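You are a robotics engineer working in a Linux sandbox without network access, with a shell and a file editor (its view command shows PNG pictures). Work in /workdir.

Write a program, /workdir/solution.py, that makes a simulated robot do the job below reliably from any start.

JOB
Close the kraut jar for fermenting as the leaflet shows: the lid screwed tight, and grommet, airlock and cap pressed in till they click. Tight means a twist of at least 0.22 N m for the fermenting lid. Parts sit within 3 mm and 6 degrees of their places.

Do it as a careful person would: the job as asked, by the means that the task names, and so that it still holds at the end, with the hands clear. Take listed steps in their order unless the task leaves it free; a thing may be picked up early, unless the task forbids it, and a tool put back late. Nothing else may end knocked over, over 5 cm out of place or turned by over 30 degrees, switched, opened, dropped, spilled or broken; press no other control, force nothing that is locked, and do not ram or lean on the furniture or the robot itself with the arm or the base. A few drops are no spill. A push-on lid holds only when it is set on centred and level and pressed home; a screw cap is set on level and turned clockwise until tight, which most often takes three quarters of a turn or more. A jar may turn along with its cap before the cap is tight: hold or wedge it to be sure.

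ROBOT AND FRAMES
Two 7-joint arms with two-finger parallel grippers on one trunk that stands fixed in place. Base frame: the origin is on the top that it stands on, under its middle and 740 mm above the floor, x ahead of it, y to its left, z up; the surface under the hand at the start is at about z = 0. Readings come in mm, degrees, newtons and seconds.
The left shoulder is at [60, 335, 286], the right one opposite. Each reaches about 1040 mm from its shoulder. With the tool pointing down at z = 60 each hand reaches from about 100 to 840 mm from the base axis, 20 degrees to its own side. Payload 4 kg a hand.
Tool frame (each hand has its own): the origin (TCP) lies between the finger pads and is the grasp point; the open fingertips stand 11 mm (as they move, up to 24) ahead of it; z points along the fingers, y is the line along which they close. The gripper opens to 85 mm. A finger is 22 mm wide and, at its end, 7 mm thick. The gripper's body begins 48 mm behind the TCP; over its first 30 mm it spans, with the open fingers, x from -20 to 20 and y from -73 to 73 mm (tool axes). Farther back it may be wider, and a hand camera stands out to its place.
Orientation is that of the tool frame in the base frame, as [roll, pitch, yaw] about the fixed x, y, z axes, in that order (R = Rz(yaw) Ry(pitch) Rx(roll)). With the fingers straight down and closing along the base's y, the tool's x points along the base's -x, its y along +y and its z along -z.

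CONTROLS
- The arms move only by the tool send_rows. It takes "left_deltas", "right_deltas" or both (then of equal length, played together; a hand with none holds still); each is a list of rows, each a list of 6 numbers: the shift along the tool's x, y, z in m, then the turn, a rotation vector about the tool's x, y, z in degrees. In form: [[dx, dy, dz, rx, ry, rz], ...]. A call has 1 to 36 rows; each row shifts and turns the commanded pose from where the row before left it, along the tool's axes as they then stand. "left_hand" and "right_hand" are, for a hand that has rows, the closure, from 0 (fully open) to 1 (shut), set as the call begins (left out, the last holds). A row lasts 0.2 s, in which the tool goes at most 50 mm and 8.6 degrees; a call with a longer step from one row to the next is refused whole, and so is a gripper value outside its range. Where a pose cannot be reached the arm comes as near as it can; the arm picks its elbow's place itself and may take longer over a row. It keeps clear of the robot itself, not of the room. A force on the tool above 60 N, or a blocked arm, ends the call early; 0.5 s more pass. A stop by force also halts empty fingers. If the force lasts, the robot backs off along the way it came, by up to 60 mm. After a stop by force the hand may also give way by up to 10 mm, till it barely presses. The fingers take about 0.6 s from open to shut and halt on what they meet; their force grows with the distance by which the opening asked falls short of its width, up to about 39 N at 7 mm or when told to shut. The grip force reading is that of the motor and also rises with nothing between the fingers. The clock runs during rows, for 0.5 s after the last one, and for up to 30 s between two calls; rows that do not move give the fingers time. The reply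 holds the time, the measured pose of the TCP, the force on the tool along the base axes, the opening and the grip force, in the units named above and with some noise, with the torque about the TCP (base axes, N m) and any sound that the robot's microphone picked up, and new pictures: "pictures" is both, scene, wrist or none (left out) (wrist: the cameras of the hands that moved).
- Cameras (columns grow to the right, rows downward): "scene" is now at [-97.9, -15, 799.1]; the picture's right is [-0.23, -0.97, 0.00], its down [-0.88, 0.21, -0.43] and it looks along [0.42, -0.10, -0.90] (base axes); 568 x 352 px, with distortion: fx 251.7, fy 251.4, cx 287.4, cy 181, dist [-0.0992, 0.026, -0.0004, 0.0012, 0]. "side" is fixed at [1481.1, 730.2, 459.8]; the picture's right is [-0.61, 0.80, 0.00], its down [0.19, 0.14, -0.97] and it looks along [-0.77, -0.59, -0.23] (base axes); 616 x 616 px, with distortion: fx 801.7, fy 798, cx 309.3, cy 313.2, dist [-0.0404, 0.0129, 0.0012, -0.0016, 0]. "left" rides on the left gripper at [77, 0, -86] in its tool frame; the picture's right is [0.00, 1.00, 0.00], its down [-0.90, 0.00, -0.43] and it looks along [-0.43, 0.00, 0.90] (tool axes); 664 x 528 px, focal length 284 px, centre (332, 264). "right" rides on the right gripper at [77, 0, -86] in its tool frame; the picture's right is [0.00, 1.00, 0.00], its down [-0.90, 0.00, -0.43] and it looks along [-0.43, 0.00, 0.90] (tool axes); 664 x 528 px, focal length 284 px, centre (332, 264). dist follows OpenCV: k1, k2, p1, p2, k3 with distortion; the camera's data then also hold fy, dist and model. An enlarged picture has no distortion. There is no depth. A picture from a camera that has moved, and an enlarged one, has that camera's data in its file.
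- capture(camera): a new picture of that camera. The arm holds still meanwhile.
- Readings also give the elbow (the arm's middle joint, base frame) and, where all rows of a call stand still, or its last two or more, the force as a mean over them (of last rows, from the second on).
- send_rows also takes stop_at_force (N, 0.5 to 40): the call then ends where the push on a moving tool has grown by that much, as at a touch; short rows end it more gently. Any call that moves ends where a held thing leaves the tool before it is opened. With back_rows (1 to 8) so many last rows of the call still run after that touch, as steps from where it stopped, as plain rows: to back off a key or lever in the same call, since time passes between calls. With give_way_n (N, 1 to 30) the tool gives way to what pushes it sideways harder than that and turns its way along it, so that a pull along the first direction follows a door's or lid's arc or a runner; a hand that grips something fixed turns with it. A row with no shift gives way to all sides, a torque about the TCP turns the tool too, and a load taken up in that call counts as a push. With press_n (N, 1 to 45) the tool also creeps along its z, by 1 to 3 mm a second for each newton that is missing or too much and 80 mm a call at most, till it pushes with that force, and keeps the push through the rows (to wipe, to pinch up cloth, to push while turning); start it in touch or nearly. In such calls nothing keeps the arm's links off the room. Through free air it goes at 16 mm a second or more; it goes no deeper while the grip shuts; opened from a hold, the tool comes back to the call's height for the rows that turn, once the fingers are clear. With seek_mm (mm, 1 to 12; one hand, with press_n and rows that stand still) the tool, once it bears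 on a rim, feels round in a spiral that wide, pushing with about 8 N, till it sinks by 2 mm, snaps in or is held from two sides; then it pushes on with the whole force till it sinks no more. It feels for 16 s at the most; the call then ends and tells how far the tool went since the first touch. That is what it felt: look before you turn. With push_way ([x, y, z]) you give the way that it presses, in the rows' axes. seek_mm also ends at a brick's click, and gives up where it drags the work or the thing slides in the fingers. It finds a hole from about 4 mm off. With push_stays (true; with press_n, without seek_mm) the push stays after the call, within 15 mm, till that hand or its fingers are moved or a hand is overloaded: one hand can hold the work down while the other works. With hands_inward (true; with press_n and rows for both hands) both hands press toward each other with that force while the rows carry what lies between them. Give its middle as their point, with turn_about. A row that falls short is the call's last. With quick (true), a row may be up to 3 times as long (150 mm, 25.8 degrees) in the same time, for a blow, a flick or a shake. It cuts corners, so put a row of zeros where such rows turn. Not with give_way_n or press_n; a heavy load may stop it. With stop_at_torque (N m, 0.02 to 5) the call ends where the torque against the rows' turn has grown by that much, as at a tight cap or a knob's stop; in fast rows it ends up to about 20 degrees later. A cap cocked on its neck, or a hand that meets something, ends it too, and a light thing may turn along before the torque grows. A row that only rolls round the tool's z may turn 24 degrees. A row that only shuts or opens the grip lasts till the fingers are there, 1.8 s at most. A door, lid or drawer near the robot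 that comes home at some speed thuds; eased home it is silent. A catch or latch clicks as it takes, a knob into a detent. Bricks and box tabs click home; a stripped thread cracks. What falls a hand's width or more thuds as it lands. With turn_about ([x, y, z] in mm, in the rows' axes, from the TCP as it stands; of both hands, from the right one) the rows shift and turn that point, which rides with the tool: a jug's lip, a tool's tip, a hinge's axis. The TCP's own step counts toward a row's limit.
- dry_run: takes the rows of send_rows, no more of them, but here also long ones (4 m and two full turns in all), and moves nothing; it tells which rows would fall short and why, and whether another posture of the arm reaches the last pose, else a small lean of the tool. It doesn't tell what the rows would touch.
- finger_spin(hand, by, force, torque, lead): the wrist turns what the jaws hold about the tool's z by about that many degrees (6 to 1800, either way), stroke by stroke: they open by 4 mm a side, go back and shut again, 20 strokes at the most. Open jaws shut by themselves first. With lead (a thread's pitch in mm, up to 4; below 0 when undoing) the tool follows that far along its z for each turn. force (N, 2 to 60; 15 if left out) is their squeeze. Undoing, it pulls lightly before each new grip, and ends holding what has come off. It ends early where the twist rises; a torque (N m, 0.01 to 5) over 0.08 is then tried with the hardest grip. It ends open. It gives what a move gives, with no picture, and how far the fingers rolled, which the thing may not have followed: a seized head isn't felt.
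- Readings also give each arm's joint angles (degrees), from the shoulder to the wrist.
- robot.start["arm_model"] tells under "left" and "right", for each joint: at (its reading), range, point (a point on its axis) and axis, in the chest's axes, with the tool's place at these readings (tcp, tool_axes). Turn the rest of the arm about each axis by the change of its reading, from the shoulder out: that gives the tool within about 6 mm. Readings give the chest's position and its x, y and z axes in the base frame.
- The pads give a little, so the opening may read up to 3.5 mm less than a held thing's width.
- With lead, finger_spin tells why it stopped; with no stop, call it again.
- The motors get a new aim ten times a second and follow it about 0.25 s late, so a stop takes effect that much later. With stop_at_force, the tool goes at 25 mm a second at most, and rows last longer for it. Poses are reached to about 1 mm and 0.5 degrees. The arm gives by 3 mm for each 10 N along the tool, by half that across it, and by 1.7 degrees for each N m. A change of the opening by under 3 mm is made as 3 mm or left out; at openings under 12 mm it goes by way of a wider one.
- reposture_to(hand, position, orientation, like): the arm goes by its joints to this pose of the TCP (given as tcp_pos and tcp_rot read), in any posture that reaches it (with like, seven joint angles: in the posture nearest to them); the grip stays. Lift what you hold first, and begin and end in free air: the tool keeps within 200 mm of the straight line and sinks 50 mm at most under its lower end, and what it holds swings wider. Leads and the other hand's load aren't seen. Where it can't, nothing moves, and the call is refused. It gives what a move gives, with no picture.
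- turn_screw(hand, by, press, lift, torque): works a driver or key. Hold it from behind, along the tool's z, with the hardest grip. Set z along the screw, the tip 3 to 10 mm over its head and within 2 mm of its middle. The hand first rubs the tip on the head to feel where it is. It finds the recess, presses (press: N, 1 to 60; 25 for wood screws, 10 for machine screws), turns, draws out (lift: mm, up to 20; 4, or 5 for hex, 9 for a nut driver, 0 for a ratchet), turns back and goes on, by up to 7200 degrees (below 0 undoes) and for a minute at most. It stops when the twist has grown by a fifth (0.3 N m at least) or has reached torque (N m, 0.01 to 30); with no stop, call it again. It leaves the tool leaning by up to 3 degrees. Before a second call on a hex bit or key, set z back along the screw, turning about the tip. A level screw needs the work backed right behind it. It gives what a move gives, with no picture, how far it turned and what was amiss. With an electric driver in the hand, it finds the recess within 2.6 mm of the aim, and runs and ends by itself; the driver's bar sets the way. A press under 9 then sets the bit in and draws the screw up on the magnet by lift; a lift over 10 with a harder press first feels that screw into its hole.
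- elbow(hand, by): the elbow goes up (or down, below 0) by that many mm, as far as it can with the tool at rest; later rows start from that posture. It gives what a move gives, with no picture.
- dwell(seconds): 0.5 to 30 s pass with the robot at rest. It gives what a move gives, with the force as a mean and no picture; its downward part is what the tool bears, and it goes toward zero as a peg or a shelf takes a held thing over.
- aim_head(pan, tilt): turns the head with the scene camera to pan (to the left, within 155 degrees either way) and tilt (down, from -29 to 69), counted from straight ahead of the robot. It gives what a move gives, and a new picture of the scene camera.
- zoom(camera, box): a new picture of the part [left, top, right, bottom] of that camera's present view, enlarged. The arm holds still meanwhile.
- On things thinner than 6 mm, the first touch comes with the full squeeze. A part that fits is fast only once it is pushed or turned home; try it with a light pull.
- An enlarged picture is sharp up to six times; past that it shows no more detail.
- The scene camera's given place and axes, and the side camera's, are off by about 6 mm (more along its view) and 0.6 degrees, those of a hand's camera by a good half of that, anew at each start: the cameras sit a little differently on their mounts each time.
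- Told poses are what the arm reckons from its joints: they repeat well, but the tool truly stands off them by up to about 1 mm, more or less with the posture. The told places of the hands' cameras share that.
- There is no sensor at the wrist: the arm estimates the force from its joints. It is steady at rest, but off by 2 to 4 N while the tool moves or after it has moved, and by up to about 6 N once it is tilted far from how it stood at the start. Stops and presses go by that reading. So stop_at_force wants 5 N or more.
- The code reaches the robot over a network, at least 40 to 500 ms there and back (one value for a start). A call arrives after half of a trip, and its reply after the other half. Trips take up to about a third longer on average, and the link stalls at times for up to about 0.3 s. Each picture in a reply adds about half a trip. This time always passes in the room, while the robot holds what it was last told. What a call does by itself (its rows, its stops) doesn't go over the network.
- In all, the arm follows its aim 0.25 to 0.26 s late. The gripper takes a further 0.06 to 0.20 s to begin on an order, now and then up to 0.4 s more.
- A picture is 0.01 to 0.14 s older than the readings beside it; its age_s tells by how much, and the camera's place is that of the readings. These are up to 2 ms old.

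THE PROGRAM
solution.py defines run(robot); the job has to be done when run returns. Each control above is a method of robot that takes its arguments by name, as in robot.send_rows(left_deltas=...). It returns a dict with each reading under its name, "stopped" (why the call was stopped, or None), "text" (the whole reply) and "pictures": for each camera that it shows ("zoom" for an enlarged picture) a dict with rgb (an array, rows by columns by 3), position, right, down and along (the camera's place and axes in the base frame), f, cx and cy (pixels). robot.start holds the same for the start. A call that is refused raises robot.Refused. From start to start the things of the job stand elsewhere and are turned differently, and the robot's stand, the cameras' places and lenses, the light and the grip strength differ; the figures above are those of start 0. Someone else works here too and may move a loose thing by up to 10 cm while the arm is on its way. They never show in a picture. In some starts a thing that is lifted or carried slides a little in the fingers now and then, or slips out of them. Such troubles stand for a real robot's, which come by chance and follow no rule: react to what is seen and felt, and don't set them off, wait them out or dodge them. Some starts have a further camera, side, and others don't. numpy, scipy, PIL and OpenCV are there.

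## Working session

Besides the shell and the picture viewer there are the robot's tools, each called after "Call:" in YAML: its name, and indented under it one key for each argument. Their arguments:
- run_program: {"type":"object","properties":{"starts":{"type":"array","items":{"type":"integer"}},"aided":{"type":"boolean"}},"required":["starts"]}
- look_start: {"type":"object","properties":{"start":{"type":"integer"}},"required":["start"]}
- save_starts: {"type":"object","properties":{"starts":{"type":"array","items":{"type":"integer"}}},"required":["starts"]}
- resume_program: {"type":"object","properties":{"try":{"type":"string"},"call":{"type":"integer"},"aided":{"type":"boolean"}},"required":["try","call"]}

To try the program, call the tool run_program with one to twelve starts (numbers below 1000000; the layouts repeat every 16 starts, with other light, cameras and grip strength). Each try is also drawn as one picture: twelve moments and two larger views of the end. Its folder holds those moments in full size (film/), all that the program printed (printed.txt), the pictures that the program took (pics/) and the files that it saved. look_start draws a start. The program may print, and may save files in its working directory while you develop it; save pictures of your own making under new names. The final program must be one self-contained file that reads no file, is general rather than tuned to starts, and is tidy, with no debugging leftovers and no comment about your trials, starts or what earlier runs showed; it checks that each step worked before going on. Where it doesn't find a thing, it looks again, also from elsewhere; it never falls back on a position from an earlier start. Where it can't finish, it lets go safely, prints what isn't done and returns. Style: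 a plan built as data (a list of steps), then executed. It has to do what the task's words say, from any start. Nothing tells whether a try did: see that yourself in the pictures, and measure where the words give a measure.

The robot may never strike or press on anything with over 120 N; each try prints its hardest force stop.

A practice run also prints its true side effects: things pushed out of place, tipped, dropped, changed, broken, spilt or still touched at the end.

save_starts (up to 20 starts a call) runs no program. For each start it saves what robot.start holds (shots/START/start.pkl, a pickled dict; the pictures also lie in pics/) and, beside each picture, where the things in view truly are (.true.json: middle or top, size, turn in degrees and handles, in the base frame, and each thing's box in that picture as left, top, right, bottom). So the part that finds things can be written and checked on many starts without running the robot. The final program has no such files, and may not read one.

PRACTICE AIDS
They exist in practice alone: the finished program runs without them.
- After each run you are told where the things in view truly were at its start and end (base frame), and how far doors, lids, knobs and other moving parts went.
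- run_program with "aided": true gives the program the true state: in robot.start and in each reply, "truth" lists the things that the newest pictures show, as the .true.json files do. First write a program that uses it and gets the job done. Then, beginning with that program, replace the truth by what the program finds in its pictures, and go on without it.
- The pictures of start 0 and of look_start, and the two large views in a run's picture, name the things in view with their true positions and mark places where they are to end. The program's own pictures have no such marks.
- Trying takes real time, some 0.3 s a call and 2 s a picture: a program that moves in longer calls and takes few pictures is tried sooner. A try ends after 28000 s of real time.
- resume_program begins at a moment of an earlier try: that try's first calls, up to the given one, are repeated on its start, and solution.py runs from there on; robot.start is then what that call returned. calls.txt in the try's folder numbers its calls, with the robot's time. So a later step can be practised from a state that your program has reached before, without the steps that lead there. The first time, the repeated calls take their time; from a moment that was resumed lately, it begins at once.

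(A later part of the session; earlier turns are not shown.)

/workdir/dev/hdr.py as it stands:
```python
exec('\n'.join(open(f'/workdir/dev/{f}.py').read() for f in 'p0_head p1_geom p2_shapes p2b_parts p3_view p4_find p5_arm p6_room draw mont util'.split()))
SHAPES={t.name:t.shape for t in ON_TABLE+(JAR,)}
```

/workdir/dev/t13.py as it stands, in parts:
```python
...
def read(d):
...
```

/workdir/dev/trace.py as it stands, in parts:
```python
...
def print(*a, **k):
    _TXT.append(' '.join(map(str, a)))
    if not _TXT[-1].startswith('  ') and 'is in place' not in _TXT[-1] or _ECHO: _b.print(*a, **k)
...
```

View /workdir/runs/079_start210/film.png

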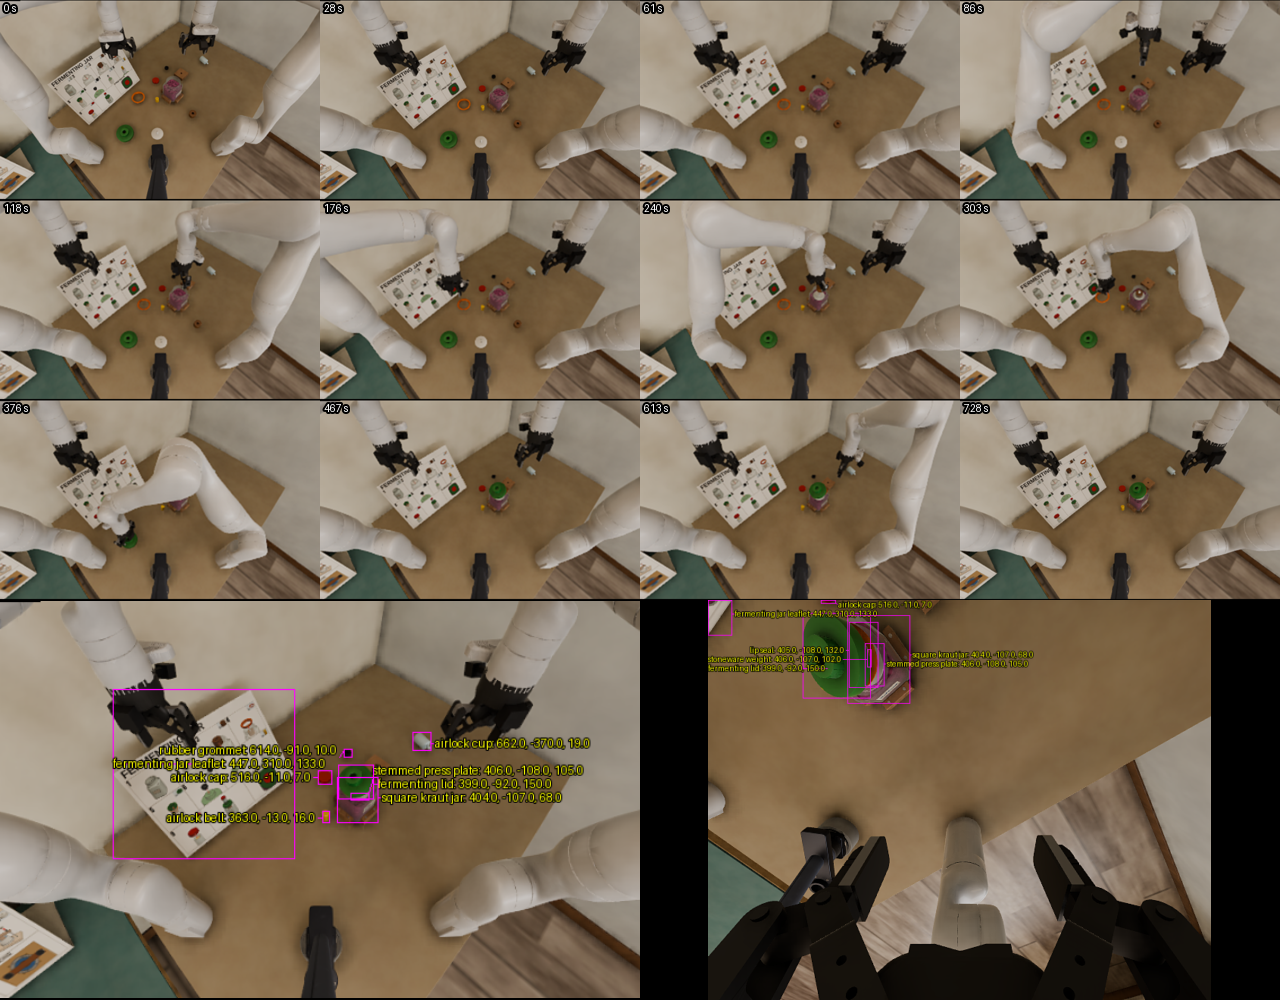

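```bash
cd /workdir && cat dev/p3_view.py dev/p4_find.py
```

```text
# ----------------------------------------------------------------------------- pictures

TABLE_RGB = vec(165, 135, 100)


class Mount:
    """How a camera truly sits, against the place that is told for it, and how it renders the table."""

    def __init__(self):
        self.error = np.zeros(6)
        self.table_rgb = None

    def correct(self, told):
        return told @ Pose(self.error[:3], turn(self.error[3:]))


class View:
    """One picture, free of distortion, with its camera and the fingers that stand in its way."""

    def __init__(self, picture, mount, tool=None, gap=None):
        self.f, self.centre = picture["f"], vec(picture["cx"], picture["cy"])
        self.rgb = np.ascontiguousarray(picture["rgb"])
        if picture.get("dist") is not None:
            lens = np.array([[self.f, 0, self.centre[0]], [0, picture.get("fy", self.f), self.centre[1]], [0, 0, 1]])
            plain = lens.copy()
            plain[1, 1] = self.f
            self.rgb = cv2.undistort(self.rgb, lens, np.array(picture["dist"], float), None, plain)
        u, _, vt = np.linalg.svd(np.c_[picture["right"], picture["down"], picture["along"]])
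        self.told = Pose(picture["position"], u @ vt)
        self.mount, self.tool, self.gap = mount, tool, gap
        self.size = np.array(self.rgb.shape[1::-1])
        self.smooth = cv2.GaussianBlur(np.sqrt(self.rgb.astype(np.float32) / 255), (0, 0), 0.8)
        self.table_rgb = mount.table_rgb = self.table_colour()

    def table_colour(self):
        """The table's colour just ahead of the robot; a narrow view keeps what its camera saw last."""
        places = np.mgrid[100:700:12, -200:200:12, 0:1].reshape(3, -1).T
        places = places[self.shows(places)]
        last = self.mount.table_rgb
        if len(places) < 60 or (last is not None and self.f > self.size[0]):
            return TABLE_RGB if last is None else last
        colours = self.sample(self.project(places)[None], self.rgb)[0] + 1.0
        if last is not None:
            ratios = np.log(colours / last)
            colours = colours[(np.ptp(ratios, axis=1) < 0.2) & (np.abs(ratios[:, 1]) < 0.5)]
        return np.median(colours, 0) if len(colours) >= 40 else last

    @cached_property
    def hsv(self):
        """Hue (-60 to 300), saturation and brightness, balanced so that the table has brightness 1."""
        balanced = self.smooth ** 2 * (255 * TABLE_RGB / self.table_rgb / TABLE_RGB[0]).astype(np.float32)
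        hsv = cv2.cvtColor(balanced, cv2.COLOR_RGB2HSV)
        hsv[..., 0] = (hsv[..., 0] + 60) % 360 - 60
        return hsv

    def coloured(self, colour):
        low, high = np.array(colour, float).T
        return cv2.inRange(self.hsv, low, high) > 0

    @property
    def camera(self):
        return self.mount.correct(self.told)

    def project(self, points, camera=None):
        local = (camera or self.camera).local(points)
        return local[..., :2] / np.maximum(local[..., 2:], 1.0) * self.f + self.centre - 0.5

    def on_level(self, pixels, z):
        """Where the rays through these pixels meet the height z."""
        camera, pixels = self.camera, np.asarray(pixels, float)
        rays = np.concatenate([(pixels + 0.5 - self.centre) / self.f, np.ones(pixels.shape[:-1] + (1,))], -1)
        rays = rays @ camera.R.T
        return camera.p + rays * (z - camera.p[2]) / np.minimum(rays[..., 2:], -1e-3)

    def scale(self, point):
        """Pixels per mm at a point."""
        return self.f / max(self.camera.local(point)[2], 1.0)

    def shows(self, points, border=2):
        pixels = self.project(points)
        inside = ((pixels > border) & (pixels < self.size - 1 - border)).all(-1)
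        if self.tool is None:
            return inside
        return inside & ~behind_fingers(self.tool.local(points), self.tool.local(self.camera.p), self.gap)

    def sample(self, pixels, image=None):
        pixels = np.asarray(pixels, np.float32)
        flat = pixels.reshape(-1, pixels.shape[-2], 2)
        image = self.smooth if image is None else image
        values = cv2.remap(image, flat[..., 0], flat[..., 1], cv2.INTER_LINEAR, borderMode=cv2.BORDER_REPLICATE)
        return values.reshape(pixels.shape[:-1] + image.shape[2:])

    def cover(self, shape, pose):
        """The mask of the pixels that a thing covers."""
        mask = np.zeros(self.rgb.shape[:2], np.uint8)
        camera = pose.inverse() @ self.camera
        if isinstance(shape.faces, np.ndarray):
            faces = self.project(shape.faces, camera)
        else:
            faces = [self.project(face, camera) for face in shape.faces]
        for face in faces:
            cv2.fillConvexPoly(mask, np.round(np.clip(face, -4000, 4000) * 8).astype(np.int32), 1, shift=3)
        return mask > 0


def tip_reach(gap):
    """How far the fingertips stand ahead of the TCP at an opening."""
    return np.sqrt(57.5 ** 2 - (gap / 2 - 5) ** 2) - 32.6


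def finger_boxes(gap):
    """Pad, backing, knuckle, links and body of both fingers as (low, high) corners in the tool frame."""
    y, tip = gap / 2, tip_reach(gap)
    one = np.array([[(-11, y, tip - 38), (11, y + 7, tip)],
                    [(-7.5, y + 7, tip - 43), (7.5, y + 14, tip - 6)],
                    [(-14, y - 1, tip - 56), (14, y + 31, tip - 38)],
                    [(-20, min(y, 0.6 * y + 4), -60), (20, 61 + 0.28 * y, tip - 56)],
                    [(-20, 0, -100), (20, 61 + 0.28 * y, -56)]])
    other = one.copy()
    other[:, :, 1] = -one[:, ::-1, 1]
    return np.concatenate([one, other])


def behind_fingers(points, eye, gap):
    """Which points (tool frame) the gripper hides from its own camera."""
    boxes = finger_boxes(gap) + vec(-0.8, 0.8)[:, None]
    way = (points - eye)[..., None, None, :] + 1e-9
    crossings = (boxes - eye) / way
    enter, leave = crossings.min(-2).max(-1), crossings.max(-2).min(-1)
    return ((enter < leave) & (enter < 1) & (leave > 0)).any(-1)


# ----------------------------------------------------------------------------- fitting shapes to edges

EDGE_FLOOR = 0.006


def in_sight(view, points, screens):
    """Which points are in the picture and not behind the fingers or one of the screens: (shape, pose) pairs."""
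    seen = view.shows(points)
    for shape, pose in screens:
        seen &= ~shape.hides(pose.local(points), pose.local(view.camera.p))
    return seen


def visible_edges(view, shape, pose, screens=()):
    """A thing's edge points in view: in its own frame, in the picture, and their normals there."""
    points, tangents = shape.outline(pose.local(view.camera.p))
    placed = pose.carry(points)
    seen = in_sight(view, placed, screens)
    pixels = view.project(placed[seen])
    along = view.project(pose.carry(points + 0.1 * tangents)[seen]) - pixels
    along /= np.linalg.norm(along, axis=1, keepdims=True) + 1e-12
    return points[seen], pixels, along[:, ::-1] * [1, -1]


def edge_profiles(view, pixels, normals, reach):
    """How sharply the colour changes at whole-pixel steps along each normal."""
    steps = np.arange(-reach - 1, reach + 2)
    across = pixels[:, None] + normals[:, None] * steps[:, None]
    along = normals[:, None, ::-1] * [1, -1]
    colours = sum(view.sample(across + along * side) for side in (-1.5, 0, 1.5)) / 3
    change = (colours[:, 2:] - colours[:, :-2]) / 2
    grey = change.mean(-1, keepdims=True)
    return np.sqrt(grey[..., 0] ** 2 + 3 * ((change - grey) ** 2).sum(-1))


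def nearest_edges(view, pixels, normals, reach):
    """For each point, the offset along its normal to the likeliest edge, and how clear that edge is."""
    reach = int(np.ceil(reach)) + 1
    strength = edge_profiles(view, pixels, normals, reach)
    before, middle, after = strength[:, :-2], strength[:, 1:-1], strength[:, 2:]
    steps = np.arange(1 - reach, reach)
    clear = np.where((middle > before) & (middle >= after), middle ** 2 / (middle ** 2 + EDGE_FLOOR ** 2), 0)
    best = (clear * np.sqrt(middle) * np.exp(-(steps / reach) ** 2 * 2)).argmax(1)
    rows = np.arange(len(pixels))
    a, b, c = before[rows, best], middle[rows, best], after[rows, best]
    return steps[best] + np.clip((a - c) / (2 * np.minimum(a - 2 * b + c, -1e-9)), -0.5, 0.5), clear[rows, best]


def fit_edges(sights, place, spread, reaches, screens=()):
    """Least squares on edges; gives the poses and the unknowns. sights: (view, shape) pairs; place(x) gives the
    shapes' poses; spread: how far each unknown is expected from zero; reaches: search widths in mm, round by round."""
    spread = np.array(spread, float)
    x = np.zeros(len(spread))
    for reach in reaches:
        found = []
        for (view, shape), pose in zip(sights, place(x)):
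            points, pixels, normals = visible_edges(view, shape, pose, screens)
            width = max(2.0, reach * view.scale(pose.carry(shape.middle)))
            offsets, clear = nearest_edges(view, pixels, normals, width) if len(points) else (np.zeros(0),) * 2
            found.append((points, normals, pixels + normals * offsets[:, None], clear, np.full(len(points), width)))

        def misses(values):
            return np.concatenate([((view.project(pose.carry(f[0])) - f[2]) * f[1]).sum(1)
                                   for (view, _), pose, f in zip(sights, place(values), found)])

        clear, width = (np.concatenate([f[i] for f in found]) for i in (3, 4))
        miss = misses(x)
        slopes = np.array([(misses(x + 0.01 * axis) - miss) / 0.01 for axis in np.eye(len(x))]).T
        step = np.zeros(len(x))
        for softness in (1.0, 0.6, 0.4, 0.3):
            weights = clear / (1 + ((miss + slopes @ step) / (softness * width)) ** 2) ** 2 / (0.5 * width) ** 2
            step = -np.linalg.solve(slopes.T @ (slopes * weights[:, None]) + np.diag(spread ** -2),
                                    slopes.T @ (weights * miss) + x / spread ** 2)
        x = x + step
    return place(x), x


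def edge_support(view, shape, pose, screens=()):
    """The share of a thing's visible edges that the picture bears out."""
    points, pixels, normals = visible_edges(view, shape, pose, screens)
    if len(points) < 20:
        return 0.0
    width = max(1.2, 0.4 * view.scale(pose.carry(shape.middle)))
    offsets, clear = nearest_edges(view, pixels, normals, 2 * width)
    return float(np.mean(clear * (np.abs(offsets) < width)))


def edge_votes(view, shape, pose, shifts, spacing, screens):
    """How much edge the outline meets under each of these shifts."""
    points, _, normals = visible_edges(view, shape, pose, screens)
    if len(points) < 20:
        return np.zeros(len(shifts))
    every = 1 + len(points) // 250
    points, normals = points[::every], normals[::every]
    width = max(1.0, spacing * view.scale(pose.carry(shape.middle)))
    soft = view.smooth if width < 1.3 else cv2.GaussianBlur(view.smooth, (0, 0), 0.6 * width)
    moved = view.project(pose.carry(points) + shifts[:, None])
    change = (view.sample(moved + normals * width, soft) - view.sample(moved - normals * width, soft)) / 2
    grey = change.mean(-1, keepdims=True)
    strength = np.sqrt(grey[..., 0] ** 2 + 3 * ((change - grey) ** 2).sum(-1))
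    return (strength / (strength + 4 * EDGE_FLOOR)).mean(1)


def slide_to_edges(views, shape, pose, ways, reach, screens=()):
    """The pose, shifted along two directions by up to reach mm, whose outline meets the most edges."""
    scale = max(view.scale(pose.carry(shape.middle)) for view in views)
    ticks = np.linspace(-reach, reach, int(np.clip(reach * scale, 5, 14)) * 2 + 1)
    shifts = np.stack(np.meshgrid(ticks, ticks), -1).reshape(-1, 2) @ np.array(ways)
    votes = sum(edge_votes(view, shape, pose, shifts, ticks[1] - ticks[0], screens) for view in views)
    return pose.shifted(shifts[votes.argmax()]) if votes.any() else pose


LEVEL = (vec(1, 0, 0), vec(0, 1, 0))
FINE = (2.5, 1.5, 1.0, 0.6, 0.4, 0.4)


def fit_pose(views, shape, pose, spread, reaches=FINE, screens=()):
    """Refine a pose; spread gives the play in x, y, z (mm) and about them (degrees), 0 where it is fixed."""
    free = np.flatnonzero(spread)

    def place(x):
        step = np.zeros(6)
        step[free] = x
        return [pose.nudged(step, shape.middle)] * len(views)

    return fit_edges([(view, shape) for view in views], place, np.array(spread)[free], reaches, screens)[0][0]


# ----------------------------------------------------------------------------- finding things

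@dataclass
class Sighting:
    view: View
    pose: Pose
    score: float


def stands(pose):
    return pose.z[2] > 0.9


def lies(pose):
    return abs(pose.z[2]) <= 0.9


def share_in_view(view, shape, pose, screens=()):
    outline = shape.outline(pose.local(view.camera.p))[0]
    return len(visible_edges(view, shape, pose, screens)[0]) / max(len(outline), 1)


def match(view, thing, pose, screens=()):
    """From 0 to 1: how well the picture shows the thing at that pose, by its edges and its colour."""
    if share_in_view(view, thing.shape, pose, screens) < 0.4:
        return 0.0
    support = edge_support(view, thing.shape, pose, screens)
    skin = pose.carry(thing.shape.skin)
    pixels = view.project(skin[in_sight(view, skin, [(thing.shape, pose), *screens])]).round().astype(int)
    share = view.coloured(thing.colour)[pixels[:, 1], pixels[:, 0]].sum() / max(len(pixels), 1)
    return support * float(np.interp(share, (0.05, 0.4), (0.85 if thing.dark_hole else 0.0, 1.0)))


def on_table(places):
    distances = np.hypot(places[..., 0], places[..., 1])
    return (distances > 62) & (distances < 1150) & (places[..., 0] > -150)


def blobs(view, mask, z, least, most):
    """The patches of a mask that would cover between least and most mm^2 at the height z: (place, patch)."""
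    _, labels, stats, centres = cv2.connectedComponentsWithStats(mask.astype(np.uint8))
    places = view.on_level(centres, z)
    depths = view.camera.local(places)[:, 2]
    areas = stats[:, 4] * (depths / view.f) ** 2 * depths / np.linalg.norm(places - view.camera.p, axis=1)
    good = (areas > least) & (areas < most) & (stats[:, 4] > 5) & on_table(places) & view.shows(places)
    return [(places[i], labels == i) for i in sorted(np.flatnonzero(good[1:]) + 1, key=lambda i: -areas[i])]


def likely_places(view, thing, ignore):
    """Where patches of the thing's colour, or dark spots like its hole, lie in a picture."""
    shape = thing.shape
    plan = np.pi * shape.radius ** 2
    mask = cv2.morphologyEx((view.coloured(thing.colour) & ~ignore).astype(np.uint8), cv2.MORPH_OPEN, np.ones((2, 2)))
    found = blobs(view, mask, shape.height / 2, 0.12 * plan, 2 * plan + 4 * shape.radius * shape.height)[:6]
    if thing.dark_hole:
        value = view.hsv[..., 2]
        size = int(28 * view.scale(view.on_level(view.size / 2, 0))) | 1
        dark = value < 0.72 * cv2.morphologyEx(value, cv2.MORPH_CLOSE, np.ones((size + 4, size + 4)))
        for place, _ in blobs(view, dark & ~ignore, shape.height, 30, 260):
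            around = np.median(view.sample(view.project(place + ring(14, 0)[0])[None], view.hsv)[0], 0)
            if 10 < around[0] < 36 and around[2] > 0.55:
                found.append((place, None))
    return found


def first_guesses(view, thing, place, patch, tilt):
    """The resting poses at a place that are worth fitting."""
    shape = thing.shape
    if isinstance(shape, Prism):
        return [shape.resting(place, 0, yaw) for yaw in (0, 22, 45, 68)]
    if tilt % 180 == 0:
        return [shape.resting(place, tilt)]
    if patch is None:
        return []
    rated = []
    for yaw in range(0, 360, 18):
        pose = shape.resting(place, tilt, yaw)
        cover = cv2.moments(view.cover(shape, pose).astype(np.uint8))
        if cover["m00"]:
            pose = pose.shifted(place - view.on_level(vec(cover["m10"], cover["m01"]) / cover["m00"], place[2]))
            cover = view.cover(shape, pose)
            rated.append((np.count_nonzero(cover & patch) / np.count_nonzero(cover | patch), yaw, pose))
    rated.sort(key=lambda entry: -entry[0])
    opposite = [entry for entry in rated if abs(wrap(entry[1] - rated[0][1])) > 120]
    return [pose for overlap, _, pose in rated[:1] + opposite[:1] if overlap > 0.35]


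def settle(views, shape, pose, reach, screens=()):
    """Fit a resting thing: it may shift over its support and turn about the upright."""
    turns = isinstance(shape, Prism) or abs(pose.z[2]) < 0.99
    pose = slide_to_edges(views, shape, pose, LEVEL, reach, screens)
    return fit_pose(views, shape, pose, (3, 3, 0, 0, 0, 10 if turns else 0), (3, 2, 1.2, 0.7, 0.4), screens)


def sightings(view, thing, tilts, ignore, near=None, within=np.inf):
    """All places in one picture where the thing seems to rest, the best first."""
    found = []
    for place, patch in likely_places(view, thing, ignore):
        if near is not None and np.hypot(*(place - near)[:2]) > within:
            continue
        for tilt in tilts:
            for guess in first_guesses(view, thing, place, patch, tilt):
                if share_in_view(view, thing.shape, guess) > 0.6:
                    pose = settle([view], thing.shape, guess, 5 if patch is None else 6 + thing.shape.radius / 4)
                    found.append(Sighting(view, pose, match(view, thing, pose)))
    return sorted((s for s in found if s.score > 0.5), key=lambda s: -s.score)


def agreed(found, shape):
    """Of sightings from several pictures, those of the one place that has the most support: one per picture."""
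    middles = np.array([s.pose.carry(shape.middle) for s in found]).reshape(-1, 3)
    groups = []
    for middle in middles:
        close = [s for s, other in zip(found, middles) if np.linalg.norm(other - middle) < 22]
        groups.append(list({id(s.view): s for s in sorted(close, key=lambda s: s.score)}.values()))
    return max(groups, key=lambda group: sum((s.score - 0.45) ** 2 for s in group), default=[])


def best_rest(views, thing, guesses, reach, screens=()):
    """How well the best of some resting poses suits the pictures, and that pose. A lying one is also tried end for end.
    No two pictures quite agree, so each may shift it a little before it is judged."""
    shape, fits = thing.shape, []
    turned = [(guess.nudged(vec(0, 0, 0, 0, 0, 180), shape.belly), 0.04) for guess in guesses if lies(guess)]
    for guess, doubt in [(guess, 0.0) for guess in guesses] + turned:
        pose = settle(views, shape, guess, reach, screens)
        own = [fit_pose([view], shape, pose, (1, 1, 0, 0, 0, 0), FINE[1:], screens) for view in views]
        fits.append((np.mean([match(view, thing, seen, screens) for view, seen in zip(views, own)]) - doubt, pose))
    return max(fits, key=lambda fit: fit[0])


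def best_fit(thing, group):
    """How well the best resting pose suits all pictures of a group of sightings, and that pose."""
    views, guesses = list(dict.fromkeys(s.view for s in group)), []
    for s in sorted(group, key=lambda s: -s.score):
        if all(angle_between(s.pose.z, guess.z) > 25 for guess in guesses):
            guesses.append(s.pose)
    return best_rest(views, thing, guesses, 6)


def fit_raised(views, shape, pose, screens, play=3.0, reach=5.0):
    """Fit a part on the jar, where it may also stand high or lean."""
    pose = slide_to_edges(views, shape, pose, LEVEL, reach, screens)
    return fit_pose(views, shape, pose, (2, 2, play, 1.5 * play, 1.5 * play, 0), (play,) + FINE, screens)


def fit_in_hand(view, part, held):
    """A held part's pose in the tool frame, and how well it matches. Between the pads it may have slid or tipped,
    and rubber is squashed."""
    tool, shape, soft = view.tool, part.shape, part.grip.squashes > 0

    def squashed(extra=0.0):
        return tool @ Pose(R=np.diag([1, min(1, view.gap / part.grip.width - 0.02) + extra if soft else 1, 1]))

    def moved(start, x):
        return start.nudged(x[:6], start.local(vec(0, 0, 12)))

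    fits, shifted, loose = [], (2, 0.5, 1, 0.03, 0.03, 0.03, 0.02), (2, 0.5, 2, 2, 5, 2, 0.02)
    guesses = [(0, 0, shifted), (0, 0, loose)] + [(tip, 16, loose) for tip in (0, 6, -6, 14, -14, 25, -25, 40, -40)]
    for tip, reach, spread in guesses:
        start = moved(held, vec(0, 0, 0, 0, tip, 0))
        if reach:
            shift = slide_to_edges([view], shape, squashed() @ start, tool.R.T[::2], reach).p - (squashed() @ start).p
            start = start.shifted(shift @ tool.R)
        (pose,), x = fit_edges([(view, shape)], lambda x: [squashed(x[6]) @ moved(start, x)], spread, FINE)
        score = (match(view, part, pose) + edge_support(view, shape, pose)) / 2
        fits.append((score - 0.002 * (abs(tip) + reach), moved(start, x)))
        if fits[-1][0] > 0.78:
            break
    return max(fits, key=lambda fit: fit[0])


def jar_place(views):
    """The middle of the largest patch of kraut, or None."""
    places = []
    for view in views:
        mask = cv2.morphologyEx(view.coloured(JAR.colour).astype(np.uint8), cv2.MORPH_OPEN, np.ones((3, 3)))
        patches = blobs(view, mask, 65, 2500, 22000)
        if patches:
            places.append(min(patches, key=lambda found: np.median(view.hsv[found[1], 0]))[0])
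    return np.median(places, 0) * [1, 1, 0] if places else None


def fit_jar(views, place):
    """The jar's pose from several pictures at once, as its glass shows too many edges for one."""
    shape = JAR.shape
    guesses = [slide_to_edges(views, shape, shape.resting(place, 0, yaw), LEVEL, 16) for yaw in range(0, 90, 10)]
    pose = max(guesses, key=lambda guess: sum(edge_votes(v, shape, guess, np.zeros((1, 3)), 1.2, ()) for v in views))
    return fit_pose(views, shape, pose, (2, 2, 0, 0, 0, 5), (1.5, 1.2, 0.8, 0.6, 0.4, 0.4))


def find_leaflet(views, jar):
    """The leaflet's pose, or None: a white board that faces the jar, with bare table round its foot."""
    board = LEAFLET.shape
    inner = vec(board.radius, board.depth, board.height) * [(x, h, h) for x in np.linspace(-0.92, 0.92, 7)
                                                           for h in (0.06, 0.3, 0.6, 0.9)]
    outer = np.array([(x, -18, 0) for x in np.linspace(-200, 200, 7)] + [(x, y, 0) for x in (-230, 230) for y in (0, 25)])
    whites = [cv2.blur(view.coloured(WHITE).astype(np.float32), (7, 7)) for view in views]

    def best(grid):
        along = np.c_[np.cos(np.radians(grid[:, 2])), np.sin(np.radians(grid[:, 2])), 0 * grid[:, 2]]
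        axes = np.stack([along, np.cross(UP, along), np.tile(UP, (len(grid), 1))], 1)
        means = []
        for probes in (inner, outer):
            points = probes @ axes + (grid * [1, 1, 0])[:, None]
            total, weight = 0.0, 0.0
            for view, white in zip(views, whites):
                pixels = view.project(points)
                seen = ((pixels > 0) & (pixels < view.size * [1, 1 if view.tool is None else 0.6])).all(-1)
                total, weight = total + view.sample(pixels, white) * seen, weight + seen
            means.append(((total + 0.15) / (weight + 0.3)).mean(1))
        scores = means[0] - means[1]
        return grid[scores.argmax()], scores.max()

    coarse = np.mgrid[-100:1000:20, -700:700:20, -50:51:10].reshape(3, -1).T.astype(float)
    away = coarse[:, :2] - jar[:2]
    coarse[:, 2] += np.degrees(np.arctan2(away[:, 1], away[:, 0])) - 90
    coarse = coarse[np.abs(np.linalg.norm(away, axis=1) - 370) < 230]
    rough = max((best(part) for part in np.array_split(coarse, 8)), key=lambda found: found[1])[0]
    (x, y, yaw), score = best(rough + np.mgrid[-30:31:5, -30:31:5, -10:11:2].reshape(3, -1).T)
    if score < 0.4:
        return None
    return fit_pose(views, board, Pose((x, y, 0), turn(UP * yaw)), (15, 15, 0, 0, 0, 3), (14, 10, 7, 5))


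def sight_fingers(view):
    """Where a hand's camera truly sees the point between its open fingers, in its own frame."""
    bare, pads, camera = copy(view), Pads(view.gap, tip_reach(view.gap)), view.camera
    bare.tool = None
    guesses = [slide_to_edges([bare], pads, view.tool.shifted(camera.z * depth), camera.R.T[:2], 10)
               for depth in range(-18, 19, 3)]
    pose = max(guesses, key=lambda guess: edge_votes(bare, pads, guess, np.zeros((1, 3)), 0.7, ())[0])
    return camera.local(fit_pose([bare], pads, pose, (3, 3, 3, 0.5, 0.5, 0.5)).p)


def calibrate_by_fingers(mount, views):
    """Shift a hand camera's mount so that the fingers are where its pictures show them."""
    shifts = [view.told.local(view.tool.p) - sight_fingers(view) for view in views if view.mount is mount]
    mount.error = np.r_[np.median(shifts or [np.zeros(3)], 0), 0, 0, 0]


def calibrate(mount, groups):
    """Set a hand camera's mount so that its sightings of each standing thing meet in one place.
    What they leave open, such as a turn about the tool's axis, stays as it was."""
    marks, before = [], mount.error
    for index, (shape, group) in enumerate(groups):
        for s in group:
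            if s.view.mount is mount and share_in_view(s.view, shape, s.pose) > 0.9:
                middle = fit_pose([s.view], shape, s.pose, (3, 3, 5, 0, 0, 0), (1.5, 1, 0.6, 0.4)).carry(shape.middle)
                seen = s.view.camera.local(middle)
                marks.append((index, s.view, s.pose.carry(shape.middle), seen[:2] / seen[2]))
    starts = {index: middle for index, _, middle, _ in marks}

    def misses(x):
        mount.error = x[:6]
        moves = x[6:].reshape(-1, 2)
        seen = [(view.camera.local(starts[index] + vec(*moves[index], 0)), ray) for index, view, _, ray in marks]
        off = np.ravel([at[:2] - ray * at[2] for at, ray in seen]) / 0.3
        return np.r_[0.5 * np.arcsinh(off), (x[:6] - before) / (2, 2, 3, 0.3, 0.3, 0.3), x[6:] / 100]

    mount.error = least_squares(misses, np.r_[before, np.zeros(2 * len(groups))]).x[:6]
```

```bash
cd /workdir && python - <<'E'
import cv2,numpy as np,json
d='runs/079_start210/pics/'
ims=[cv2.resize(cv2.imread(d+f),(560,445)) for f in ('206_zoom.png','208_zoom.png','212_right.png','214_right.png')]
cv2.imwrite('/tmp/m210.png',np.vstack([np.hstack(ims[:2]),np.hstack(ims[2:])]))
print(open(d+'206_zoom.json').read()[:700])
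E
cat dev/mkprobe.py; cat dev/trace.py; sed -n 1,60p dev/t11.py
```

```text
{"position": [470.8, -68.5, 311.2], "right": [0.499, -0.8666, -0.0009], "down": [-0.7815, -0.4505, 0.4316], "along": [-0.3745, -0.2146, -0.902], "f": 704.9, "cx": 330.8, "cy": 269.0, "age_s": 0.032}
"""mkprobe.py RUN a b marks... : solution.py that repeats calls a+1..b (no pictures) and prints the truth after the marked calls"""
import sys,pickle,glob
L=pickle.load(open(glob.glob('/workdir/runs/%s*'%sys.argv[1])[0]+'/rec.pkl','rb'))
a,b=int(sys.argv[2]),int(sys.argv[3]); marks=list(map(int,sys.argv[4:]))
calls=[(i,L[i][0],L[i][1]) for i in range(a+1,b+1) if not isinstance(L[i][2],str)]
open('/workdir/solution.py','w').write('''
CALLS=%r
MARKS=%r
def show(robot,i,h):
    r=robot.capture(camera='scene'); t={x['name'].split()[-1]:x for x in r['truth']}
    r=robot.capture(camera=h); t.update({x['name'].split()[-1]:x for x in r['truth']})
    print(i,*['%%s %%s y%%s t%%s'%%(n,t[n]['centre'],t[n]['yaw'],t[n]['tilt']) for n in('seal','jar','lid') if n in t])
def run(robot):
    h='right'
    show(robot,'start',h)
    for i,n,k in CALLS:
        h=k.get('hand') or k.get('camera') or ('left' if 'left_deltas' in k else 'right')
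        if n not in('zoom','capture'):
            r=getattr(robot,n)(**k); print('   ',i,n,r[h+'_tcp_pos'],r[h+'_wrist_force'],r[h+'_finger_gap'],r[h+'_grip_force'],r.get('heard') or '',r['stopped'] or '')
        if i in MARKS: show(robot,i,h)
'''%(calls,marks))


# ===== DEV TRACE =====
import pickle as _pk, time as _tm, traceback as _tb
np.set_printoptions(precision=1, suppress=True, linewidth=200)
_run = run; _CAP = 650; _PICS = 45
import builtins as _b
_TXT = []
def print(*a, **k):
    _TXT.append(' '.join(map(str, a)))
    if not _TXT[-1].startswith('  ') and 'is in place' not in _TXT[-1] or _ECHO: _b.print(*a, **k)
_ECHO = False
class _Rec:
    def __init__(s, robot):
        s.r, s.Refused, s.start, s.log, s.t = robot, robot.Refused, robot.start, [], 0
        s.seen = {}
        s.log.append(('start', {}, s.pack(robot.start)))
    def pack(s, r):
        r = dict(r)
        r['pictures'] = {k: dict(p, rgb=None) for k, p in (r.get('pictures') or {}).items()}
        return r
    def __getattr__(s, name):
        def f(**k):
            if len(s.log) > _CAP or (name == 'capture' and sum(l[0] == 'capture' for l in s.log) > _PICS): raise RuntimeError('dev cap')
            try: r = getattr(s.r, name)(**k)
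            except s.Refused as e:
                s.log.append((name, k, str(e))); print('   REFUSED', name, e); raise
            s.log.append((name, k, s.pack(r))); s.t = r.get('t', s.t)
            if r.get('truth'):
                tr = {x['name'].split()[-1]: x['centre'] for x in r['truth']}
                now = [(n, tr[n]) for n in ('jar', 'plate', 'weight', 'bell') if n in tr and tr[n][2] > 60 and s.seen.get(n) != tr[n]]
                s.seen.update(now)
                if now: print('  #%d TRUTH' % (len(s.log) - 1), *['%s %d,%d,%d' % (n, *c) for n, c in now])
            h = k.get('hand') or ('left' if 'left_deltas' in k else 'right')
            if r.get('stopped') or r.get('heard') or 'press_n' in k or name == 'finger_spin':
                print('     #%d %s %s%s' % (len(s.log) - 1, name, 'press %s ' % k['press_n'] if 'press_n' in k else '', r[h + '_tcp_pos']), 'F', r[h + '_wrist_force'], 'gap', r[h + '_finger_gap'], r.get('heard') or '', r.get('fingers rolled') or '', str(r.get('stopped') or '')[:90 if name != 'finger_spin' else 200])
            return r
        return f
_R = [None]
def _pp(p): return '%s tilt %.1f' % (p.p, angle_between(p.z, UP))
def _wrap(cls, name, after):
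    f = getattr(cls, name)
    def g(self, *a, **k):
        r = f(self, *a, **k); after(self, r, *a, **k); return r
    setattr(cls, name, g)
def _say(*a): print('  #%d t%.0f' % (len(_R[0].log) - 1, _R[0].t), *a)
def _stock(s, r, *a):
    for th, p in s.room.where.items(): _say('stock', th.name, p.carry(th.shape.middle), round(bearing(p.z if abs(p.z[2]) < .9 else p.R[:, 0])))
    _say('offsets', [(a.side, s.offsets[a], a.mount.error) for a in s.arms])
_wrap(Crew, 'take_stock', _stock)
_m = Crew.measure
def _measure(s, arm, th):
    old = s.known(arm, th); r = _m(s, arm, th); _say('measure', arm.side, th.name, '%.2f' % r, _pp(s.known(arm, th)), 'change', s.known(arm, th).p - old.p); return r
Crew.measure = _measure
_h = Crew.measure_in_hand
def _hand(s, arm, seat=None):
    old = arm.held; was = seat and s.known(arm, seat).p; r = _h(s, arm, seat); _say('in hand', arm.part.name, '%.2f' % r, 'slid', arm.held.p - old.p, 'tipped', old.step_to(arm.held)[3:], 'gap', arm.gap, *(('seat', s.known(arm, seat).p - was) if seat else ())); return r
Crew.measure_in_hand = _hand
_wrap(Crew, 'inspect', lambda s, r, part, *a: _say('inspect', part.name, '%.2f' % r, _pp(s.known(s.active, part)), 'from jar', (s.room.where[part].p - s.room.where[JAR].p)[:2]))
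_wrap(Crew, 'look_under_lid', lambda s, r, part, *a: _say('under lid', part.name, (s.room.where[part].p - s.room.where[JAR].p)[:2]))
_wrap(Crew, 'make_sure', lambda s, r, th, m, g: _say('make sure', th.name, m, r and _pp(s.room.where[th])))
_wrap(Job, 'plan_take', lambda s, r, st: _say('plan', st.part.name, r.arm.side, 'cost %.0f lean %.0f open %.0f' % (r.cost, angle_between(r.tool.z, -UP), r.opening), r.posture.round()))
_wrap(Job, 'set_down', lambda s, r, arm: _say('set down'))
_wrap(Arm, 'grip', lambda s, r, part, pose: _say('grip', part.name, s.gap, s.reading('grip_force'), s.pose.p, s.held.p))
def run(robot):
    global _ECHO; _ECHO = type(robot).__name__ == 'Fake'
    rec = _R[0] = _Rec(robot); t0 = _tm.process_time()
    try: _run(rec)
    except Exception: _tb.print_exc(file=__import__('sys').stdout)
    finally:
        if type(robot).__name__ != 'Fake': _pk.dump(rec.log, open('rec.pkl', 'wb')); open('trace.txt', 'w').write('\n'.join(_TXT))
        print('calls', len(rec.log), 'robot t', rec.t, 'cpu %.0f' % (_tm.process_time() - t0), 'heard', [(i, l[2]['heard']) for i, l in enumerate(rec.log) if isinstance(l[2], dict) and l[2].get('heard')])
"""t11.py RUN part x y pics... : score a resting part in a run's pictures (camera place from the json files)"""
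exec(open('/workdir/dev/hdr.py').read())
d=glob.glob('/workdir/runs/%s*'%sys.argv[1])[0]
CAM=Pose(vec(77,0,-86),np.c_[[0,1,0],[-0.9026,0,-0.4305],[-0.4305,0,0.9026]])
M={h:Mount() for h in('left','right','scene')}
def views(d,upto):
    last='right'
    for f in sorted(glob.glob(d+'/pics/*.png')):
        n,cam=f.split('/')[-1][:-4].split('_'); n=int(n)
        if n>upto: break
        if cam in('side','scene'): continue
        j=json.load(open(f[:-3]+'json')); j['rgb']=cv2.imread(f)[...,::-1]
        if cam!='zoom': last=cam
        u,_,vt=np.linalg.svd(np.c_[j['right'],j['down'],j['along']])
        yield n,cam,View(j,M[last],Pose(j['position'],u@vt)@CAM.inverse(),85)
if __name__=='__main__':
    th={t.name:t for t in ON_TABLE}[sys.argv[2]]; pose=Pose(vec(float(sys.argv[3]),float(sys.argv[4]),0)); want=list(map(int,sys.argv[5:]))
    ims=[];lab=[]
    for n,cam,v in views(d,max(want)):
        if n in want:
            p=settle([v],th.shape,pose,10)
            skin=p.carry(th.shape.skin); px=v.project(skin[in_sight(v,skin,[(th.shape,p)])]).round().astype(int)
            hsv=v.hsv[px[:,1],px[:,0]]
            print(n,cam,'table',v.table_rgb,'pose',p.p,'sup %.2f match %.2f'%(edge_support(v,th.shape,p),match(v,th,p)),'hsv',np.percentile(hsv,[10,50,90],axis=0).T.round(2).tolist())
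            ims.append(overlay(v,[(th.shape,p)]));lab.append(str(n))
    mont(ims,'/tmp/m.png',3,480,lab)
```

View /tmp/m210.png

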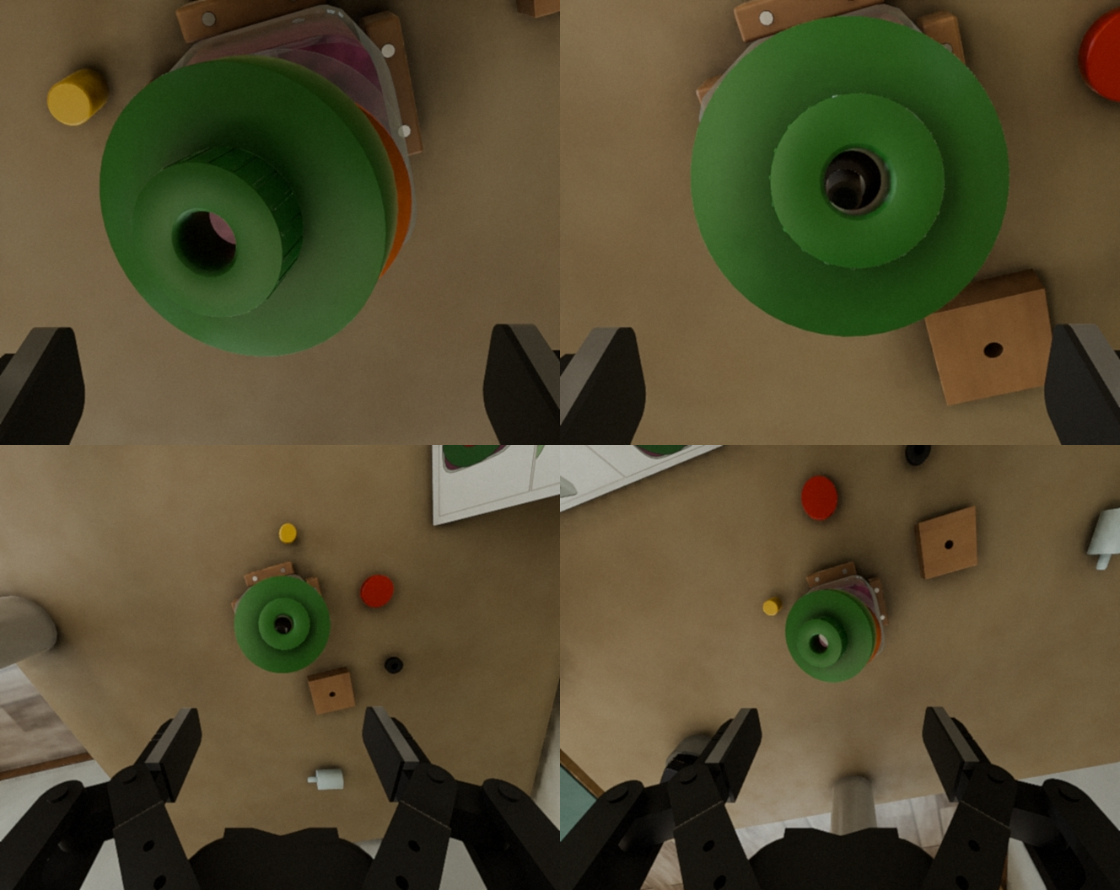

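```bash
cd /workdir && cat dev/p6_room.py | sed -n 150,283p; cat dev/p1_geom.py | sed -n 1,88p
```

```text
        for swivel in (0, 20, -20, 40, -40):
            if best is not None and best.cost < 0.25 * abs(swivel) + 10 + max(0, 30 - hand_clear):
                break
            postures = [arm.chain.solve(hover, swivel)]
            for pose in tools[1:]:
                postures.append(None if postures[-1] is None else arm.chain.solve(pose, swivel, postures[-1]))
            if postures[-1] is None or np.abs(np.diff(postures, axis=0)).max() > 30:
                continue
            clear, height, beyond = self.leeway(arm, postures, cloud[::9], solids, tools)
            margin, bent = min(map(arm.chain.margin, postures)), min(abs(q[3]) for q in postures)
            if clear >= least and height > -0.5 and beyond < 260 and bent > 14:
                cost = (max(0, 30 - min(clear, hand_clear)) + 0.6 * max(0, 25 - margin) + 0.5 * max(0, 45 - bent)
                        + 0.25 * abs(swivel) + 0.15 * max(0, beyond - 60) + 0.02 * abs(postures[0][6]))
                if best is None or cost < best.cost:
                    best = Reach(arm, tool, hover, postures[0], cost)
        return best

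    def stopovers(self, arm, ends):
        """Postures that a route may pass: its ends raised and drawn in, and high ones with the fingers down."""
        chain, found = arm.chain, []
        for posture, tool in zip(ends, chain.place(ends)[2]):
            inward = unit((chain.shoulder - tool.p) * [1, 1, 0])
            for rise, back in ((60, 0), (150, 0), (260, 0), (60, 80), (150, 150), (100, -100)):
                found.append(chain.solve(tool.shifted(UP * rise + inward * back), chain.swivel(posture), posture))
            for distance, turned in product((320, 500), (-bearing(-inward) * np.sign(chain.shoulder[1]), 25)):
                found.append(np.r_[self.aloft(arm, distance, turned)[:6], posture[6]])
        return [posture for posture in found if posture is not None]

    def route(self, arm, start, goal, cloud, skip=(), barred=(), margin=30.0):
        """Postures that lead to the goal by straight lines in the joints, clear of everything; None if there are none."""
        solids = self.solids(arm, skip)
        ends = [start, goal, self.parking(arm)]
        nodes = ends + self.stopovers(arm, ends)
        at_ends = np.array([self.leeway(arm, [end], cloud, solids) for end in ends])

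        def free(a, b):
            if any(np.abs(nodes[a] - one).max() < 3 and np.abs(nodes[b] - other).max() < 3 for one, other in barred):
                return False
            touched = at_ends[[end for end in range(3) if end in (a, b)]]
            count = int((np.abs(nodes[b] - nodes[a]) / (4, 4, 4, 4, 6, 6, 12)).max()) + 2
            clear, height, beyond = self.leeway(arm, np.linspace(nodes[a], nodes[b], count), cloud, solids)
            return (clear >= min([margin, *touched[:, 0] - 3]) and height >= min([margin + 20, *touched[:, 1] - 3])
                    and beyond <= max(130, *at_ends[:, 2]) + 55 - margin)

        queue, done = [(0.0, [0])], set()
        while queue:
            _, way = heapq.heappop(queue)
            if way[-1] in done or (len(way) > 1 and not free(*way[-2:])):
                continue
            if way[-1] == 1:
                return [nodes[index] for index in way[1:]]
            done.add(way[-1])
            for onward in set(range(len(nodes))) - done:
                longer = way + [onward]
                hops = np.abs(np.diff([nodes[index] for index in longer + [1]], axis=0))
                heapq.heappush(queue, (hops.max(1).sum() + 0.2 * hops.sum() + 25 * len(longer), longer))
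        return None


# ----------------------------------------------------------------------------- ways to take and to put a part

YAWS = range(0, 360, 15)
HOVER = 85.0


def grasps(part, pose, lean, roll, shift, opening):
    """Tool poses that take a part where it rests. The wrist leans and shifts along the fingers' width;
    round a lying part it rolls."""
    grip = part.grip
    point = pose.carry(UP * grip.level)
    depth = grip.bite if stands(pose) else point[2] - (3.5 if lies(pose) else 1.5)
    full = max(grip.bite, 7) if lies(pose) else grip.bite
    for yaw in bearing(pose.z) + vec(0, 180) if lies(pose) else YAWS:
        R = turn(pose.z * roll) @ hand_axes(yaw, lean)
        sine, cosine, below = abs(R[2, 0]) + 1e-6, -R[2, 2], depth - (opening / 2 + 7) * abs(R[2, 1])
        aside = -np.sign(R[2, 0]) * np.clip(11 - (below - full * cosine) / sine, 0, 11 * sine)
        bite = min(full, (below - (11 - abs(aside)) * sine) / cosine)
        for beside in {grip.beside, -grip.beside} if bite > 0.5 and abs(aside + shift) < 9.5 else ():
            yield Pose(point - R @ vec(aside + shift, beside, tip_reach(grip.width) - bite), R)


def ways_to_take(room, part, pose, leans, slack=18.0):
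    """All checked reaches for a part at a pose, the best first; slack is the play between it and the open fingers."""
    opening, found = part.grip.width + slack, []
    cloud, skip = hand_cloud(opening), [part] + (room.stack if pose.p[2] > 60 else [])
    rolls = (0, 22, -22) if slack < 10 and lies(pose) else (0,)
    shifts = (0, 6, -6) if slack < 10 and part.shape.radius < 22 else (0,)
    for arm in room.arms:
        solids = room.solids(arm, skip)
        for lean, roll, shift in product(leans, rolls, shifts):
            for tool in grasps(part, pose, lean, roll, shift, opening):
                reach = room.reach(arm, tool, tool.shifted(-HOVER * tool.z), cloud, solids)
                if reach is not None:
                    reach.cost += max(0, 25 - reach.sight(pose.carry(part.shape.middle), solids))
                    reach.cost += 0.015 * np.abs(reach.posture - arm.posture).sum()
                    reach.cost += (0.9 if stands(pose) else 0.15) * abs(lean) + 0.5 * abs(roll) + 1.5 * abs(shift)
                    reach.opening = opening
                    found.append(reach)
    return sorted(found, key=lambda reach: reach.cost)


def can_be_righted(room, part, pose):
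    return any(reach.tool.z @ pose.z < 0 and reach.cost < 45 for reach in ways_to_take(room, part, pose, (45, -45)))


def way_to_put(room, arm, start, part, held, goal, rise):
    """The best reach with a clear route that brings a held part down to a goal, which may turn about the upright.
    A part that is laid on its side has to lie so that it can be stood up next."""
    from_above = (goal @ held.inverse()).z[2] < -0.85
    solids = room.solids(arm, [part] + (room.stack if from_above and goal.p[2] > 60 else []))
    cloud, found = hand_cloud(part.grip.width + 10), []
    for yaw in YAWS:
        placed = goal.nudged(np.r_[0, 0, 0, UP * yaw], part.shape.middle)
        tool = placed @ held.inverse()
        reach = room.reach(arm, tool, tool.shifted(UP * rise), cloud, solids)
        if reach is not None and (part is CUP or not lies(goal) or can_be_righted(room, part, placed)):
            reach.cost += 0.02 * np.abs(reach.posture - start).sum()
            found.append(reach)
    laden = hand_cloud(part.grip.width, part, held)
    return next((reach for reach in sorted(found, key=lambda reach: reach.cost)[:5]
                 if room.route(arm, start, reach.posture, laden, [part])
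                 and room.route(arm, reach.posture, room.parking(arm), cloud, [part])), None)


def free_places(room, arm, part):
    """Open places on the table that are easy to reach, the best first."""
    places = np.mgrid[150:700:25, -300:301:25, 15:16].reshape(3, -1).T.astype(float)
    solids = room.solids(arm, [part])
    space = np.min([solid.distance(places) for solid in solids], 0) - part.shape.radius
    costs = (np.maximum(0, 90 - space) + np.maximum(0, 180 - np.linalg.norm(places - room.where[JAR].p, axis=1))
             + sum(0.3 * np.maximum(0, np.abs(np.linalg.norm((places - a.chain.shoulder)[:, :2], axis=1) - 450) - 80)
                   * (1 if a is arm else 0.3) for a in room.arms))
    usable = (space > 25) & (room.beyond_known(places) < -10)
    return places[usable][np.argsort(costs[usable])] * [1, 1, 0]
# ----------------------------------------------------------------------------- geometry

UP = np.array([0.0, 0.0, 1.0])


def vec(*values):
    return np.array(values, float)


def unit(v):
    return v / max(np.linalg.norm(v), 1e-12)


def heading(degrees):
    return vec(np.cos(np.radians(degrees)), np.sin(np.radians(degrees)), 0)


def bearing(v):
    return float(np.degrees(np.arctan2(v[1], v[0])))


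def wrap(degrees):
    return (degrees + 180) % 360 - 180


def angle_between(a, b):
    return float(np.degrees(np.arccos(np.clip(unit(a) @ unit(b), -1, 1))))


def turn(rotation_vector):
    """Rotation matrix of a rotation vector in degrees."""
    return cv2.Rodrigues(np.radians(np.asarray(rotation_vector, float)))[0]


def turn_onto(a, b):
    """The smallest rotation that takes the direction a to the direction b."""
    axis = np.cross(a, b)
    if np.linalg.norm(axis) < 1e-9:
        axis = np.cross(a, vec(0.6, 0.8, 0.01))
    return turn(unit(axis) * angle_between(a, b))


def roll_pitch_yaw(R):
    yaw = bearing(R[:, 0])
    rest = turn(-UP * yaw) @ R
    return [bearing((rest[1, 1], -rest[1, 2])), bearing((rest[0, 0], -rest[2, 0])), yaw]


class Pose:
    """A rigid placement: origin p (mm) and axes R."""

    def __init__(self, p=(0, 0, 0), R=np.eye(3)):
        self.p, self.R = np.array(p, float), np.array(R, float)

    def __matmul__(self, other):
        return Pose(self.p + self.R @ other.p, self.R @ other.R)

    @property
    def z(self):
        return self.R[:, 2]

    def inverse(self):
        return Pose(-self.R.T @ self.p, self.R.T)

    def carry(self, points):
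        return np.asarray(points) @ self.R.T + self.p

    def local(self, points):
        return (np.asarray(points) - self.p) @ self.R

    def shifted(self, by):
        return Pose(self.p + by, self.R)

    def nudged(self, step, about=(0, 0, 0)):
        """Shifted by step[:3] and turned by step[3:] (degrees) about one of its own points."""
        R = turn(step[3:]) @ self.R
        return Pose(self.carry(about) + step[:3] - R @ np.asarray(about, float), R)

    def step_to(self, other):
        return np.r_[other.p - self.p, Rotation.from_matrix(other.R @ self.R.T).as_rotvec(degrees=True)]


def hand_axes(yaw, lean=0.0):
    """Tool axes with the fingers down, the camera toward yaw and the wrist leaning over to the camera's side."""
    x = heading(yaw)
    return turn(np.cross(UP, x) * lean) @ np.c_[x, np.cross(-UP, x), -UP]
```

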